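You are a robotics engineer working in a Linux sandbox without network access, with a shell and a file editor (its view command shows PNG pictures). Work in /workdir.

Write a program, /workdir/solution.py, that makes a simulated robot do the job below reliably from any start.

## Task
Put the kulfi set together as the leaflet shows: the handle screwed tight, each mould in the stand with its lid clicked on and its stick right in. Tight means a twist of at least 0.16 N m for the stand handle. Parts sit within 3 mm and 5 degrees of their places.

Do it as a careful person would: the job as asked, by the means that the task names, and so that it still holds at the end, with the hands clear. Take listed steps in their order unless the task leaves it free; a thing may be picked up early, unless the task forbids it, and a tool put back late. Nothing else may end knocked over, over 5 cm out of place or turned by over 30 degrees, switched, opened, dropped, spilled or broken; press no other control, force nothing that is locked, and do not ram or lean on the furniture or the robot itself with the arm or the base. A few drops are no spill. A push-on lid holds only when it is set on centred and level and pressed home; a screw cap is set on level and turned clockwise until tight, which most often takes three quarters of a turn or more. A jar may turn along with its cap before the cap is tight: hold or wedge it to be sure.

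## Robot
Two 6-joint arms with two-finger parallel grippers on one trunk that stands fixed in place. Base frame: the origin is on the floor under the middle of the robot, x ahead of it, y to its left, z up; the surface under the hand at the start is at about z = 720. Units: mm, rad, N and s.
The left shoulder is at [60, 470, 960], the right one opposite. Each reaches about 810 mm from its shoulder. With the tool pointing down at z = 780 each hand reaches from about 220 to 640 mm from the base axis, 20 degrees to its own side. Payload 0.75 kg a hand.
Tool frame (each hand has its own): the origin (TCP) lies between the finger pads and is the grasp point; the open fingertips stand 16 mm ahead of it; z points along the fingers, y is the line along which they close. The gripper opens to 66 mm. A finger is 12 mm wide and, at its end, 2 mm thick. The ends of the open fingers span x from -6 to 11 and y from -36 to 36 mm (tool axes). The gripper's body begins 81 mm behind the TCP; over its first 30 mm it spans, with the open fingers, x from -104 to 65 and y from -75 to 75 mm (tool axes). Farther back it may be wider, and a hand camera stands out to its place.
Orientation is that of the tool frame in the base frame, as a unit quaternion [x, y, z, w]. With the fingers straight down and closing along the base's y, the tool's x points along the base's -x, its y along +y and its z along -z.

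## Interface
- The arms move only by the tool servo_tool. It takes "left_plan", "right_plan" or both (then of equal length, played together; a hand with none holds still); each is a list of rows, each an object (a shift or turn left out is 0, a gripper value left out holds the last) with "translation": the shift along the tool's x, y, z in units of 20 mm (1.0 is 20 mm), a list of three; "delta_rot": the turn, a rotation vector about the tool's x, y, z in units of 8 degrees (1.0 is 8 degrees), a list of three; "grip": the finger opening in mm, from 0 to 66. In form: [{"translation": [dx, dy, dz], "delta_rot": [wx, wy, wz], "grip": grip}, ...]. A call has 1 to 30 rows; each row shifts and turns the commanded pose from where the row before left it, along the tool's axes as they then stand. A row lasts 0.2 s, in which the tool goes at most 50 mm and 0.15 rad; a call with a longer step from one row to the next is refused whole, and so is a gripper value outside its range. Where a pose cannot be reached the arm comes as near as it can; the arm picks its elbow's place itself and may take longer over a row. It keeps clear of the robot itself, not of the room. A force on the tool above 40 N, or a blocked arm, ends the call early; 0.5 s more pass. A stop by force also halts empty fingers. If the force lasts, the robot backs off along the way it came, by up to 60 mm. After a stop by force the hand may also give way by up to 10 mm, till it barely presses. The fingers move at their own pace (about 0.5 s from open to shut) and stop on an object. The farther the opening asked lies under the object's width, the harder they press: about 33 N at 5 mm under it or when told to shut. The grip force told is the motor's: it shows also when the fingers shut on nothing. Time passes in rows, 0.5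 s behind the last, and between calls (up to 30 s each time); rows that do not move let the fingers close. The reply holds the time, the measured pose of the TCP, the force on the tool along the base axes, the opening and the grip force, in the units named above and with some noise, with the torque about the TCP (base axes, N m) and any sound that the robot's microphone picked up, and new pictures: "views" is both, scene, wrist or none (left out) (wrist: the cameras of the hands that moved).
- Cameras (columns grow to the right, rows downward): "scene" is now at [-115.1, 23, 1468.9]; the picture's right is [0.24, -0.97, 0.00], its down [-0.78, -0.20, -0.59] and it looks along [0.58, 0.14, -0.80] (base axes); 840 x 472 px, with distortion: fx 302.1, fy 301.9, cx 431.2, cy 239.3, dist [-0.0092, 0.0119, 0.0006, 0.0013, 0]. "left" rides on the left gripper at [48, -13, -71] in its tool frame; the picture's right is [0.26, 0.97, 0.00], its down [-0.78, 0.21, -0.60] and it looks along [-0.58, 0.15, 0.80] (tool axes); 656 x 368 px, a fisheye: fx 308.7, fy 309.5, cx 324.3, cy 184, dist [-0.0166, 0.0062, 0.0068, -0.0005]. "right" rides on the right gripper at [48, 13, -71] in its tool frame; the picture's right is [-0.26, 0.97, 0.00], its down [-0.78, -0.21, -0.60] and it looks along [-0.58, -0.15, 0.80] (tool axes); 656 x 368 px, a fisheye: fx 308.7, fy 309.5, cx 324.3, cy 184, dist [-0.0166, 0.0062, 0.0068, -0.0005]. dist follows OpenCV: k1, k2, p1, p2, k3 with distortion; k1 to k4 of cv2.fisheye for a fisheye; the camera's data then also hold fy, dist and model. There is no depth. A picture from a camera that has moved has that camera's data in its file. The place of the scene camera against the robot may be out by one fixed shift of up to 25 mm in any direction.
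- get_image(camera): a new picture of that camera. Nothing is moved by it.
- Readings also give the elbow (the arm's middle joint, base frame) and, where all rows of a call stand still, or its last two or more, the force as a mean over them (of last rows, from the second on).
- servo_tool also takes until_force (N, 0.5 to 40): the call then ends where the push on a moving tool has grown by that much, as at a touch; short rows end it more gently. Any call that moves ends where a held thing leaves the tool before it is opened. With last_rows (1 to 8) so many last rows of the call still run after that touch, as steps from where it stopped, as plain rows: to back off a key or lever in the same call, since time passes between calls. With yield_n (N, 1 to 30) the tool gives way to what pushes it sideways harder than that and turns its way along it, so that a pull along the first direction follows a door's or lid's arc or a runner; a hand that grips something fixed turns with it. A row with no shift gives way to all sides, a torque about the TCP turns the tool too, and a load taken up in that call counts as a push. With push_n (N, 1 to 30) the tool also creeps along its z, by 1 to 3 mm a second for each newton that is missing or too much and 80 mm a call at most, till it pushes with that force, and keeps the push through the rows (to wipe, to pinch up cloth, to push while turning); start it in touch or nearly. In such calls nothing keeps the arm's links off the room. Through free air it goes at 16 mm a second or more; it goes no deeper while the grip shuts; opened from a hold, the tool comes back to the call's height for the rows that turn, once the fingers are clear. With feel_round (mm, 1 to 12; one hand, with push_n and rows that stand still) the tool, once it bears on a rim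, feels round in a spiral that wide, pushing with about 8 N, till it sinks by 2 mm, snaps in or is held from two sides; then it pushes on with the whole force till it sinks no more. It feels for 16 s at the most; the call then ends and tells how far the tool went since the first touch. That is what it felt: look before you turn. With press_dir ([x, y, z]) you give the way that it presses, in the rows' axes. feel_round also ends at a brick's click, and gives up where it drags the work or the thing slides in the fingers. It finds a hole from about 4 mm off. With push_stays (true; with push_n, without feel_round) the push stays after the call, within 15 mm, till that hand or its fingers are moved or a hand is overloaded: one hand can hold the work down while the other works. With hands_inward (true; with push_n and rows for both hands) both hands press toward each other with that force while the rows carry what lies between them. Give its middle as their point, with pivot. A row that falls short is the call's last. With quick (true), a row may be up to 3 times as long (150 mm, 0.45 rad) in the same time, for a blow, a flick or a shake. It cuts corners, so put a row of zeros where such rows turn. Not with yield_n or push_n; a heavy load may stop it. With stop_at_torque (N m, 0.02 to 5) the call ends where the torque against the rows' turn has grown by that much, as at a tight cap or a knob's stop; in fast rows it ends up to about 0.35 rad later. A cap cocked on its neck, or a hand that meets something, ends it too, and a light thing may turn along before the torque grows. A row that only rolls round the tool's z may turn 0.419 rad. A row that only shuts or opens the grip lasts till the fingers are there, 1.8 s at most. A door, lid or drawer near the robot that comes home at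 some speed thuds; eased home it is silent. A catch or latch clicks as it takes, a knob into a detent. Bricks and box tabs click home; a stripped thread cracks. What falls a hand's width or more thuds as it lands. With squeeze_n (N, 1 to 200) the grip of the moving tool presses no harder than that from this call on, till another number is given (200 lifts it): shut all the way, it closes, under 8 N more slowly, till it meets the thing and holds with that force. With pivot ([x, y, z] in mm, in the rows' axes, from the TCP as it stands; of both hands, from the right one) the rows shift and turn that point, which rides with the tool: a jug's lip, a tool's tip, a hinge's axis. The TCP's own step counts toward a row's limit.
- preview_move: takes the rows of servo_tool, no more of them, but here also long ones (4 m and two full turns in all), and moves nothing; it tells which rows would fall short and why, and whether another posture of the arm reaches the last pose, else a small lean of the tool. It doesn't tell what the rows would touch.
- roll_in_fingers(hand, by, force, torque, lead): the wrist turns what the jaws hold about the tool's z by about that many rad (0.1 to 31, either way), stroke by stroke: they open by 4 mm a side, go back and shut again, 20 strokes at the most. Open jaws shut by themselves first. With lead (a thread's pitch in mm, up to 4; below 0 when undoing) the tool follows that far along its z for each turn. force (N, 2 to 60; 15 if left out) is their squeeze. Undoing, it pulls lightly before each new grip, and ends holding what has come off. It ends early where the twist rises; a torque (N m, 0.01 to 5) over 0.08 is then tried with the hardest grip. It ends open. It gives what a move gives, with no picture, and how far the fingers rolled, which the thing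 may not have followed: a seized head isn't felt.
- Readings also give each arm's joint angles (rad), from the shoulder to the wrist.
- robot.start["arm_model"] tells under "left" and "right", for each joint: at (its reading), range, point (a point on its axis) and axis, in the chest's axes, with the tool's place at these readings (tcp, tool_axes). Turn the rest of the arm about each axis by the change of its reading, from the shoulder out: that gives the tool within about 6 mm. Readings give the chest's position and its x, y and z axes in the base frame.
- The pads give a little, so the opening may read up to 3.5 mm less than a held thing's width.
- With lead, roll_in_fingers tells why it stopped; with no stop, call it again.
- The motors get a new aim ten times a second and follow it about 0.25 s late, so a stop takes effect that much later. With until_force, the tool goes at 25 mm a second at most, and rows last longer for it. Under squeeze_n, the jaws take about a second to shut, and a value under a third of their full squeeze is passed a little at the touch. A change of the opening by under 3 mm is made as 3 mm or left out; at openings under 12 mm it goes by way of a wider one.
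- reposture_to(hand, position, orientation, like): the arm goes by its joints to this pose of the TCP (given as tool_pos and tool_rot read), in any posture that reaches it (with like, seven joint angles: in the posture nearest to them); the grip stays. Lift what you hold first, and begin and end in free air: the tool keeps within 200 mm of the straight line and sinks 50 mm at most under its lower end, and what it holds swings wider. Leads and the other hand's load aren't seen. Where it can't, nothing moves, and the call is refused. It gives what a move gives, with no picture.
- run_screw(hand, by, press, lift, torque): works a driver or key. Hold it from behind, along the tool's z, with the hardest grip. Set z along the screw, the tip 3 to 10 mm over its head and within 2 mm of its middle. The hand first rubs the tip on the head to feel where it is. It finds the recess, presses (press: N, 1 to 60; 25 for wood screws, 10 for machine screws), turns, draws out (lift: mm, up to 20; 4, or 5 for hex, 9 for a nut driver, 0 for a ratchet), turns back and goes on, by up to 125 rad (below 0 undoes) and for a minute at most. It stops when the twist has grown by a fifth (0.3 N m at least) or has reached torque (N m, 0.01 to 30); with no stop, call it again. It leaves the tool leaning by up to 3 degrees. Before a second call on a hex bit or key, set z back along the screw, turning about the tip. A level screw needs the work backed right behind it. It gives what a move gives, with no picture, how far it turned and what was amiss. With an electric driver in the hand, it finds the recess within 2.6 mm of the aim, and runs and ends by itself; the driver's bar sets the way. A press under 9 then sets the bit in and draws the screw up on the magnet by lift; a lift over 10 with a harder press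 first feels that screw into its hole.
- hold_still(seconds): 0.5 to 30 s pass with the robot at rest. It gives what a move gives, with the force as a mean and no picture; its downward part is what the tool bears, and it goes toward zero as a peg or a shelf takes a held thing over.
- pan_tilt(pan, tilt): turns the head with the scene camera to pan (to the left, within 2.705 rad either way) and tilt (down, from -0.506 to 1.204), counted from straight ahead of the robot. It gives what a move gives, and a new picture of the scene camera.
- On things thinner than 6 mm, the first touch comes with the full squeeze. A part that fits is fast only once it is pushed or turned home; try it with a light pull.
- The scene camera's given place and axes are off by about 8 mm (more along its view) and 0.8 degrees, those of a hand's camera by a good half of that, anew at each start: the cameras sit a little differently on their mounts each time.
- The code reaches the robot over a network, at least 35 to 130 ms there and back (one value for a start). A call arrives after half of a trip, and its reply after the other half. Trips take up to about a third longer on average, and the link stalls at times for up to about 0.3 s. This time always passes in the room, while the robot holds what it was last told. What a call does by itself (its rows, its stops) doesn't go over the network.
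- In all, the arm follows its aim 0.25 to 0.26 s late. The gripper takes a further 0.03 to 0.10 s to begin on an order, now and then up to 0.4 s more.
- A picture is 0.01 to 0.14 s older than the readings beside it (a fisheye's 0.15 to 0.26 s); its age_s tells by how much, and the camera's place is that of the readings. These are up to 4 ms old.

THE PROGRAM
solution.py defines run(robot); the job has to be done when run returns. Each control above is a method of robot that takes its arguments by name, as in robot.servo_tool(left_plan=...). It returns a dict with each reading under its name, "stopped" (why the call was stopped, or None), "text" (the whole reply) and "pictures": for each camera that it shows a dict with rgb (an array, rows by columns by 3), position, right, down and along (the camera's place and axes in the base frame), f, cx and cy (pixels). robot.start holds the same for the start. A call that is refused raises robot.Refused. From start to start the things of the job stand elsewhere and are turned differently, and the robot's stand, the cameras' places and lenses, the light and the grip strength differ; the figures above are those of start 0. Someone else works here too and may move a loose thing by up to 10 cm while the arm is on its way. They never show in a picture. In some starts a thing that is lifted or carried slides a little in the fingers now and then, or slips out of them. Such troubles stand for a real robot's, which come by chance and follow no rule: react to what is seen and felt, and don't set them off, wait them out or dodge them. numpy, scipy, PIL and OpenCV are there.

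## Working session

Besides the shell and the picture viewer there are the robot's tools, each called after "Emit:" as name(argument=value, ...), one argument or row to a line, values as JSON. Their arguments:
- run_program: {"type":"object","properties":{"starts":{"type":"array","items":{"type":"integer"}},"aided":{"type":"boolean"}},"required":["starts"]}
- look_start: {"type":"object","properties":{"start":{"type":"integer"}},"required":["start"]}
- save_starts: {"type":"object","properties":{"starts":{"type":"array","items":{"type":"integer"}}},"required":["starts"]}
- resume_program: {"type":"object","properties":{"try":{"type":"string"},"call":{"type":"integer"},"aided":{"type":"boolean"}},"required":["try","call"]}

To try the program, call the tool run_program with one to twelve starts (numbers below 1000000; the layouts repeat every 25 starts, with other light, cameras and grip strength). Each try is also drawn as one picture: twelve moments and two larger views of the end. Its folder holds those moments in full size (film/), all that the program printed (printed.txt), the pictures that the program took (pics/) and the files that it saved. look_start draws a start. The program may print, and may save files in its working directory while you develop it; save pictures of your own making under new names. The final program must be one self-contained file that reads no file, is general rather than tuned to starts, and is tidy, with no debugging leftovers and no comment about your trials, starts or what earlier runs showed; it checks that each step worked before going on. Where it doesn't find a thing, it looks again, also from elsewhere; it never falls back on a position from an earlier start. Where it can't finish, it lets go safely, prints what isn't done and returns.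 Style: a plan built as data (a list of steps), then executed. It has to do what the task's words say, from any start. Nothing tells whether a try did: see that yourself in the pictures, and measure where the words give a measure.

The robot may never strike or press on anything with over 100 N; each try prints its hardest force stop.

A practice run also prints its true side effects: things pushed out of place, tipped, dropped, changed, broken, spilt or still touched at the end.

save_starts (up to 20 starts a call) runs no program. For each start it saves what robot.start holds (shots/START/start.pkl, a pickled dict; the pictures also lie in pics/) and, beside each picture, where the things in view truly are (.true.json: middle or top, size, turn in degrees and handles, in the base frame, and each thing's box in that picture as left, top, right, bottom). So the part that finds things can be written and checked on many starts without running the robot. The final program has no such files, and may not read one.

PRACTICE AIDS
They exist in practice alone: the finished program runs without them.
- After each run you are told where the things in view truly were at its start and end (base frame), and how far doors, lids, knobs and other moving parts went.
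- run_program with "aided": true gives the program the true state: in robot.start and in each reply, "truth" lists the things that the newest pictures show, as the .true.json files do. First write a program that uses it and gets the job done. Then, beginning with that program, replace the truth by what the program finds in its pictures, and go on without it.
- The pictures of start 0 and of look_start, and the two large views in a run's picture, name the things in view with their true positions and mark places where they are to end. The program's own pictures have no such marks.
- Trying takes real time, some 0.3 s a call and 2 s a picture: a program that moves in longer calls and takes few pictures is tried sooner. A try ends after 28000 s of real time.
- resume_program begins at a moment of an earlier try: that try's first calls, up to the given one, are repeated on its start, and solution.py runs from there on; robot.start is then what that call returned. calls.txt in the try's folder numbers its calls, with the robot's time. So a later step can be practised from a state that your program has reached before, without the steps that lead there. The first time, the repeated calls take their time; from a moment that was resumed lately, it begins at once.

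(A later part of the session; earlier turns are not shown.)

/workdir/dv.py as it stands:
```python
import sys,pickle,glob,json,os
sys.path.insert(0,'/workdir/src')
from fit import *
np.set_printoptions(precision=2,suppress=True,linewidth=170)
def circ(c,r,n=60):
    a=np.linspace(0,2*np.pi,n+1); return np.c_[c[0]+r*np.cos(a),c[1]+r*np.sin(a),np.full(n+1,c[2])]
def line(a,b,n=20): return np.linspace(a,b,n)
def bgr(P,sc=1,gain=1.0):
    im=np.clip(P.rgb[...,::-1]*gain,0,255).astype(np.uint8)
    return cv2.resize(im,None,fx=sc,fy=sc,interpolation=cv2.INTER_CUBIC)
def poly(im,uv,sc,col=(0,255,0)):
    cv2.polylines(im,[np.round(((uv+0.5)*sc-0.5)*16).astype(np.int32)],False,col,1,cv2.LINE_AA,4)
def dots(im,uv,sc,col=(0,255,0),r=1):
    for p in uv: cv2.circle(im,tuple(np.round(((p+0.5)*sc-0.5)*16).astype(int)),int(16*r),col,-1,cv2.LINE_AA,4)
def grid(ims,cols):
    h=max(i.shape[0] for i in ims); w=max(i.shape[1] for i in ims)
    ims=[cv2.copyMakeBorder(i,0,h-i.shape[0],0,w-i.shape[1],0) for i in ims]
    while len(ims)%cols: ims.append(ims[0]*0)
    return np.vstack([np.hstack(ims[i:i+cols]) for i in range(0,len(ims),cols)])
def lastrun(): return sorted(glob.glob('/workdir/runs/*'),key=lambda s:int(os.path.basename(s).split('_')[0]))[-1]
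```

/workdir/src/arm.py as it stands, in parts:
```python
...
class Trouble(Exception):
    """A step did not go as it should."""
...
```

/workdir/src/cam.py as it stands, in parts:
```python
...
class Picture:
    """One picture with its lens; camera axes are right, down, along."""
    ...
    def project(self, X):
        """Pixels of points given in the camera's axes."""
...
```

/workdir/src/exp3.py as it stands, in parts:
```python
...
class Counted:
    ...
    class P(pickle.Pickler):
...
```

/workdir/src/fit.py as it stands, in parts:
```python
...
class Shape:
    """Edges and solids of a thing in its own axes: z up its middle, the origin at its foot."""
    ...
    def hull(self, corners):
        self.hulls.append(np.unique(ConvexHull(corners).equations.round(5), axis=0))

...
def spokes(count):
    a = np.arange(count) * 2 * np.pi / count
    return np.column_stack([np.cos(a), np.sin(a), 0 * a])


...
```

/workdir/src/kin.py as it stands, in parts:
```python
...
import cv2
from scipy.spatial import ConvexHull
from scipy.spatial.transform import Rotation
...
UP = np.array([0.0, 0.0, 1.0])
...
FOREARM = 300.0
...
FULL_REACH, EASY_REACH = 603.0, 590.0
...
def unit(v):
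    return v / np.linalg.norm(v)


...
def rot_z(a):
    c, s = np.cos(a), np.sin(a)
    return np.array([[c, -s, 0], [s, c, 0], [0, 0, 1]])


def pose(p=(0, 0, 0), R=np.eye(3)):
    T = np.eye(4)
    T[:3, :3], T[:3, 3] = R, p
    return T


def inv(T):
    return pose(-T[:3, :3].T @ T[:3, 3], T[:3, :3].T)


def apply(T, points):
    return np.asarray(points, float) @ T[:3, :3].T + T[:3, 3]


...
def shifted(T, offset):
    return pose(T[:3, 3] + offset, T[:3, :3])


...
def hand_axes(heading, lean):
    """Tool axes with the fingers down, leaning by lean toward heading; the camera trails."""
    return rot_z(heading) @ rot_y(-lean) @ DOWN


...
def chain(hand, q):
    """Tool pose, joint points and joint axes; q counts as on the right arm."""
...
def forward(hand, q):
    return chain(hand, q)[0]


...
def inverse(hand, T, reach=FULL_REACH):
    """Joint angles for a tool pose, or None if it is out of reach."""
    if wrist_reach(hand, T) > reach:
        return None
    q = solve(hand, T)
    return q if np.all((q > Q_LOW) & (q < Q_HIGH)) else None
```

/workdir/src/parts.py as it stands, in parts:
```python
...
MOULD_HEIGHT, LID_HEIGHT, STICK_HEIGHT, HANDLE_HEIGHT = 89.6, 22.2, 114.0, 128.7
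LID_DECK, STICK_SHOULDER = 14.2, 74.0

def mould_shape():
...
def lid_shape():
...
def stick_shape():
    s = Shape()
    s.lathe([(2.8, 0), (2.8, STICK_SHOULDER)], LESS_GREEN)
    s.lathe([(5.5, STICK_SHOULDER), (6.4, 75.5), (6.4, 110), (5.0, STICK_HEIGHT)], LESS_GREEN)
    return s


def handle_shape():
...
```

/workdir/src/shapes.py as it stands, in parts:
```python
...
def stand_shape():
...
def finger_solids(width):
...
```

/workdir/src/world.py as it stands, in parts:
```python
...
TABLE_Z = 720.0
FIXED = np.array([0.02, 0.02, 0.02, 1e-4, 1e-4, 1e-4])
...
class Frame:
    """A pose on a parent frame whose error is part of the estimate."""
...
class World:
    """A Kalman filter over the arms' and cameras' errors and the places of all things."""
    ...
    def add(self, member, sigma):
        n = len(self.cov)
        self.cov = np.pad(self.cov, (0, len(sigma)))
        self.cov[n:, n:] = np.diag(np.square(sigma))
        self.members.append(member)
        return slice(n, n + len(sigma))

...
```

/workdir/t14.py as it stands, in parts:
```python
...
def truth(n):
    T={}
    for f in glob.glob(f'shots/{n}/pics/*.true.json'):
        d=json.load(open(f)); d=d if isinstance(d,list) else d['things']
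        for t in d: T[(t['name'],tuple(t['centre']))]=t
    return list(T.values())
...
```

View /workdir/v/a.png

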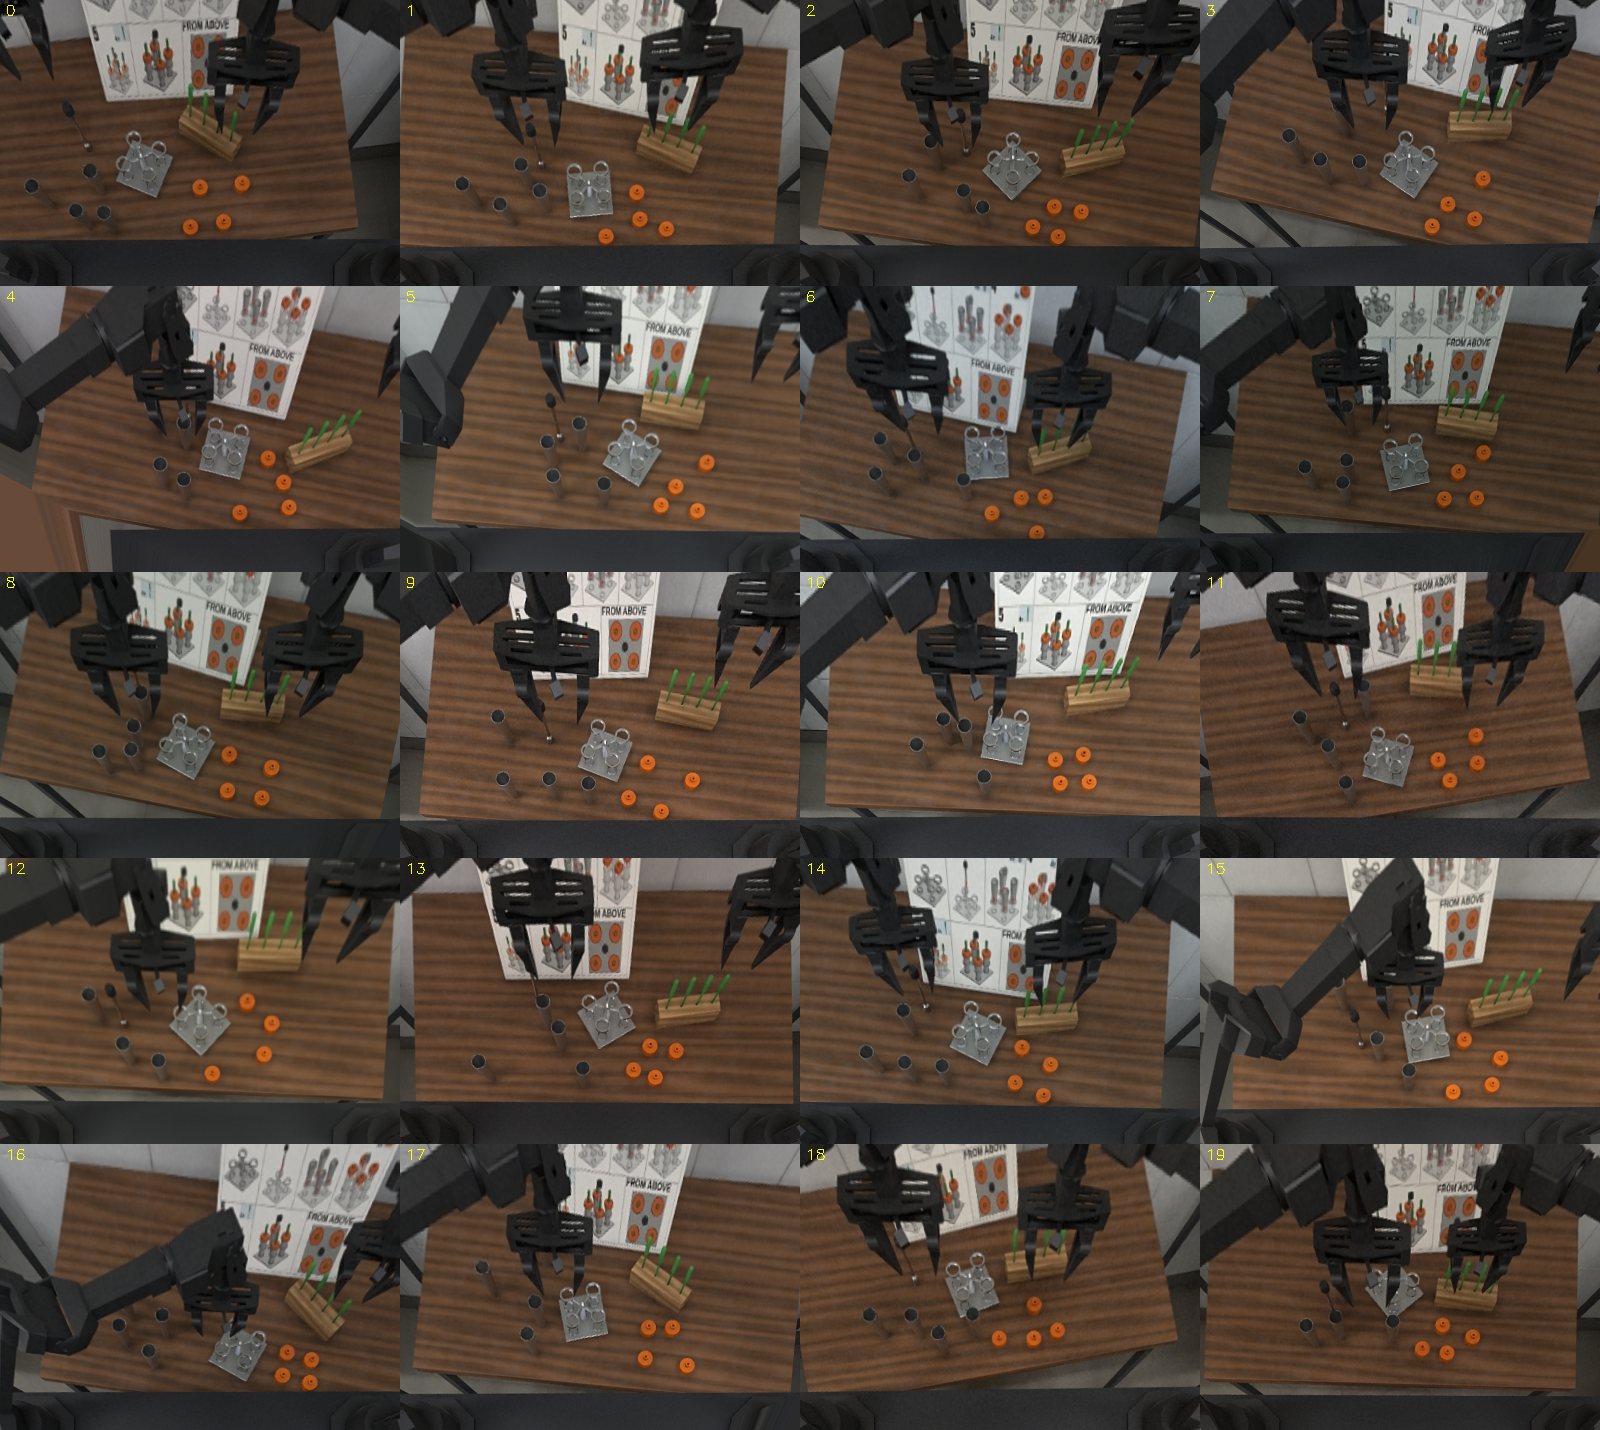

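```bash
cd /workdir && cat > src/room.py <<'E'
from arm import *  #dev
from scipy.sparse.csgraph import dijkstra  #dev
# ---------------------------------------------------------------- things, and free ways between them

class Kind:
    """What all things of one sort have in common; they are held at grip_height, where they are grip_width wide."""

    def __init__(self, name, shape, grip_height=0.0, grip_width=0.0, support=1.0):
        self.name, self.shape, self.support = name, shape, support
        self.grip_height, self.grip_width = grip_height, grip_width
        rings = [np.array([x, y, z]) + r * spokes(int(4 + 0.7 * r)) for x, y, r0, z0, r1, z1, _ in shape.cones
                 for r, z in np.linspace((r0, z0), (r1, z1), int(2 + (z1 - z0) / 12))]
        points = np.vstack([shape.edges[:, :3]] + rings)
        self.cloud = points[np.unique(np.round(points / 5), axis=0, return_index=True)[1]]
        self.radius, self.height = np.hypot(points[:, 0], points[:, 1]).max(), points[:, 2].max()


STAND = Kind("stand", stand_shape(), 48.0, 22.0, 0.55)
HANDLE = Kind("handle", handle_shape(), 117.0, 27.4, 0.42)
MOULD = Kind("mould", mould_shape(), 80.0, 42.0, 0.55)
LID = Kind("lid", lid_shape(), 20.5, 16.8, 0.55)
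STICK = Kind("stick", stick_shape(), 100.0, 12.8, 0.55)
BLOCK = Kind("block", block_shape())
LEAFLET = Kind("leaflet", leaflet_shape())


class Thing:
    def __init__(self, world, kind, T, sigma):
        self.kind, self.frame = kind, Frame(world, world.table, T, sigma)

    @property
    def at(self):
        return self.frame.at

    def rides_on(self, frame):
        above = self.frame
        while above is not None and above is not frame:
            above = getattr(above, "parent", None)
        return above is frame


FINGER = finger_solids(0.0).hulls[:2]
BODY = gripper_body()
BODY_CORNERS = np.vstack([box(*spans) for spans in GRIPPER_BOXES])


def arm_cloud(hand, q, width):
    """Balls (centre and radius) that cover an arm with room to spare."""
    T, joints, _ = chain(hand, q)
    fingers = [(0, side * (width / 2 + out), z) for side in (1, -1) for out, z in ((0, 10), (8, -15), (16, -45))]
    hand_points = apply(T, np.vstack([BODY_CORNERS, fingers]))
    links = np.vstack([np.linspace(joints[2], joints[3], 8), np.linspace(joints[3], apply(T, (0, 0, -110)), 3)])
    return np.vstack([np.insert(hand_points, 3, 35.0, axis=1), np.insert(links, 3, 75.0, axis=1)])


class Space:
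    """What an arm has to keep clear of: the table, some things and further balls."""

    def __init__(self, things, balls=()):
        self.balls = np.vstack([np.insert(apply(t.at, t.kind.cloud), 3, 0.0, axis=1) for t in things]
                               + list(balls) + [np.zeros((1, 4))])

    def clearance(self, hand, q, width, load=None):
        """The least distance to the arm, its fingers at that opening and a load (kind, pose in the tool)."""
        T, joints, _ = chain(hand, q)
        off, forearm = self.balls[:, :3] - joints[2], unit(joints[3] - joints[2])
        off -= np.outer(np.clip(off @ forearm, 0, FOREARM), forearm)
        gaps = [(np.linalg.norm(off, axis=1) - self.balls[:, 3]).min() - 40,
                apply(T, BODY_CORNERS)[:, 2].min() - TABLE_Z, apply(T, (2, 0, 17))[2] - TABLE_Z + 6]
        points = (self.balls[:, :3] - T[:3, 3]) @ T[:3, :3]
        near = np.linalg.norm(points - (0, 0, -60), axis=1) - self.balls[:, 3] < 220
        if near.any():
            points, radii = points[near], self.balls[near, 3]
            folded = np.column_stack([points[:, 0], np.abs(points[:, 1]) - width / 2, points[:, 2]])
            for hulls, at in ((BODY.hulls, points), (FINGER, folded)):
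                gaps += [((at @ planes[:, :3].T + planes[:, 3]).max(1) - radii).min() for planes in hulls]
            if load:
                x, y, z = apply(inv(load[1]), points).T
                gaps.append((np.max([np.hypot(x, y) - load[0].radius, -z, z - load[0].height], axis=0) - radii).min())
        if load:
            gaps.append(apply(T @ load[1], load[0].cloud)[:, 2].min() - TABLE_Z)
        return min(gaps)

    def least(self, hand, poses, width, load=None, enough=0.0):
        """The least clearance over tool poses; -inf if one is out of reach."""
        joints = [inverse(hand, T, EASY_REACH) for T in poses]
        gap = np.inf if all(q is not None for q in joints) else -np.inf
        for q in joints:
            if gap > enough:
                gap = min(gap, self.clearance(hand, q, width, load))
        return gap


JOINT_TRAVEL = np.array([550.0, 550.0, 400.0, 200.0, 250.0, 200.0])


def joint_steps(a, b, length):
    return np.linspace(a, b, 2 + int(np.linalg.norm((b - a) * JOINT_TRAVEL) / length))[1:]


def route(space, hand, start, goal, width, load):
    """Corners of a short way in joint space that keeps its distance from everything."""
    def clearance(q):
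        return space.clearance(hand, q, width, load)

    def clear(q):
        slack = [gap - 1 + 0.15 * np.linalg.norm((q - end) * JOINT_TRAVEL) for end, gap in ends]
        return clearance(q) >= min(18.0, *slack)

    ends = [(q, clearance(q)) for q in (start, goal)]
    detours = [shifted(forward(hand, q), up * UP + rot_z(q[0]) @ (-back, aside, 0)) for q in (start, goal)
               for up in (0, 45, 100, 170) for back in (0, 50, 130, 220) for aside in (0, -90, 90)]
    nodes = [start, goal] + [q for q in (inverse(hand, T, EASY_REACH) for T in detours) if q is not None]
    spots = np.array(nodes) * JOINT_TRAVEL
    cost, checked = np.linalg.norm(spots[:, None] - spots, axis=2) + 30, set()
    for i in range(2, len(nodes)):
        if not clear(nodes[i]):
            cost[i] = cost[:, i] = 0
    while True:
        lengths, before = dijkstra(cost, indices=1, return_predecessors=True)
        if not np.isfinite(lengths[0]):
            raise Trouble("the %s arm finds no free way" % hand)
        way = [0]
        while way[-1] != 1:
            way.append(before[way[-1]])
        for i, j in zip(way, way[1:]):
            if (i, j) not in checked and not all(map(clear, joint_steps(nodes[i], nodes[j], 12.0))):
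                cost[i, j] = cost[j, i] = 0
                break
            checked.add((i, j))
        else:
            return [nodes[i] for i in way]
E
cat >> src/shapes.py <<'E'


GRIPPER_BOXES = (((-32, 32), (-75, 75), (-140, -81)), ((-106, -30), (-27, 27), (-150, -81)),
                 ((30, 68), (-35, 35), (-110, -60)), ((-35, 35), (-40, 40), (-235, -140)))


def box(xs, ys, zs):
    return np.array([(x, y, z) for x in xs for y in ys for z in zs], float)


def gripper_body():
    s = Shape()
    for spans in GRIPPER_BOXES:
        s.hull(box(*spans))
    return s
E
cat >> src/parts.py <<'E'


def block_shape():
    """The block that the sticks stand in, long along its x."""
    s = Shape()
    s.hull(box((-100, 100), (-30, 30), (0, 40)))
    for y in (-30, -10, 10, 30):
        s.line((-105, y, 40), (105, y, 40))
    return s


def leaflet_shape():
    """The leaflet, with the middle of its lower edge at the origin, leaning back along its x."""
    s = Shape()
    for z in np.linspace(0, 270, 14):
        s.line((LEAFLET_SLOPE * z, -240, z), (LEAFLET_SLOPE * z, 240, z))
    return s
E
sed -i 's/^LID_DECK, STICK_SHOULDER = 14.2, 74.0/LID_DECK, STICK_SHOULDER = 14.2, 74.0\nLEAFLET_SLOPE = 0.35/' src/parts.py
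sed -i 's/^from scipy.spatial import ConvexHull/from scipy.sparse.csgraph import dijkstra\nfrom scipy.spatial import ConvexHull/' src/kin.py
cat > t16.py <<'E'
from dv import *
from t14 import truth
ims=[]
for n in (3,4,7,10,14,16):
    st=pickle.load(open(f'shots/{n}/start.pkl','rb')); P=Picture(st['pictures']['scene']); L=[t for t in truth(n) if t['name']=='leaflet'][0]
    T=pose([*L['centre'][:2],720],rot_z(np.radians(L['yaw']+90))); im=bgr(P,3)
    for run,col in((135,(0,255,0)),(193,(0,0,255))):
        c=np.array([(-96,-210,0),(-96,210,0),(-96+run,210,265),(-96+run,-210,265),(-96,-210,0)])
        uv=P.project(apply(inv(P.given)@T,c)); poly(im,uv,3,col)
    u,v=(uv.mean(0)*3).astype(int); ims.append(im[max(v-230,0):v+190,u-270:u+270])
cv2.imwrite('v/a.png',grid(ims,3))
E
python3 t16.py; cd src; python3 -c "
from room import *
import time
for k in (STAND,HANDLE,MOULD,LID,STICK,BLOCK,LEAFLET): print(k.name,len(k.cloud),k.radius,k.height)
W=World(); th=[Thing(W,k,pose([400+i*10,0,0]),FIXED) for i,k in enumerate([STAND,HANDLE,BLOCK,LEAFLET]+[MOULD,LID,STICK]*4)]
S=Space(th); q=inverse('left',pose([400,100,900],hand_axes(0,0))); t=time.time()
for i in range(200): c=S.clearance('left',q,66)
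print(c,(time.time()-t)/200,len(S.balls))"
```

```text
stand 844 100.76143475974801 68.0
handle 153 13.700000000000001 128.7
mould 156 21.500000000000004 89.6
lid 114 25.100000000000005 22.2
stick 67 6.4 114.0
block 80 99.62429422585637 40.0
leaflet 280 236.81484414656794 270.0
11.769230769230703 0.000514901876449585 2706
```

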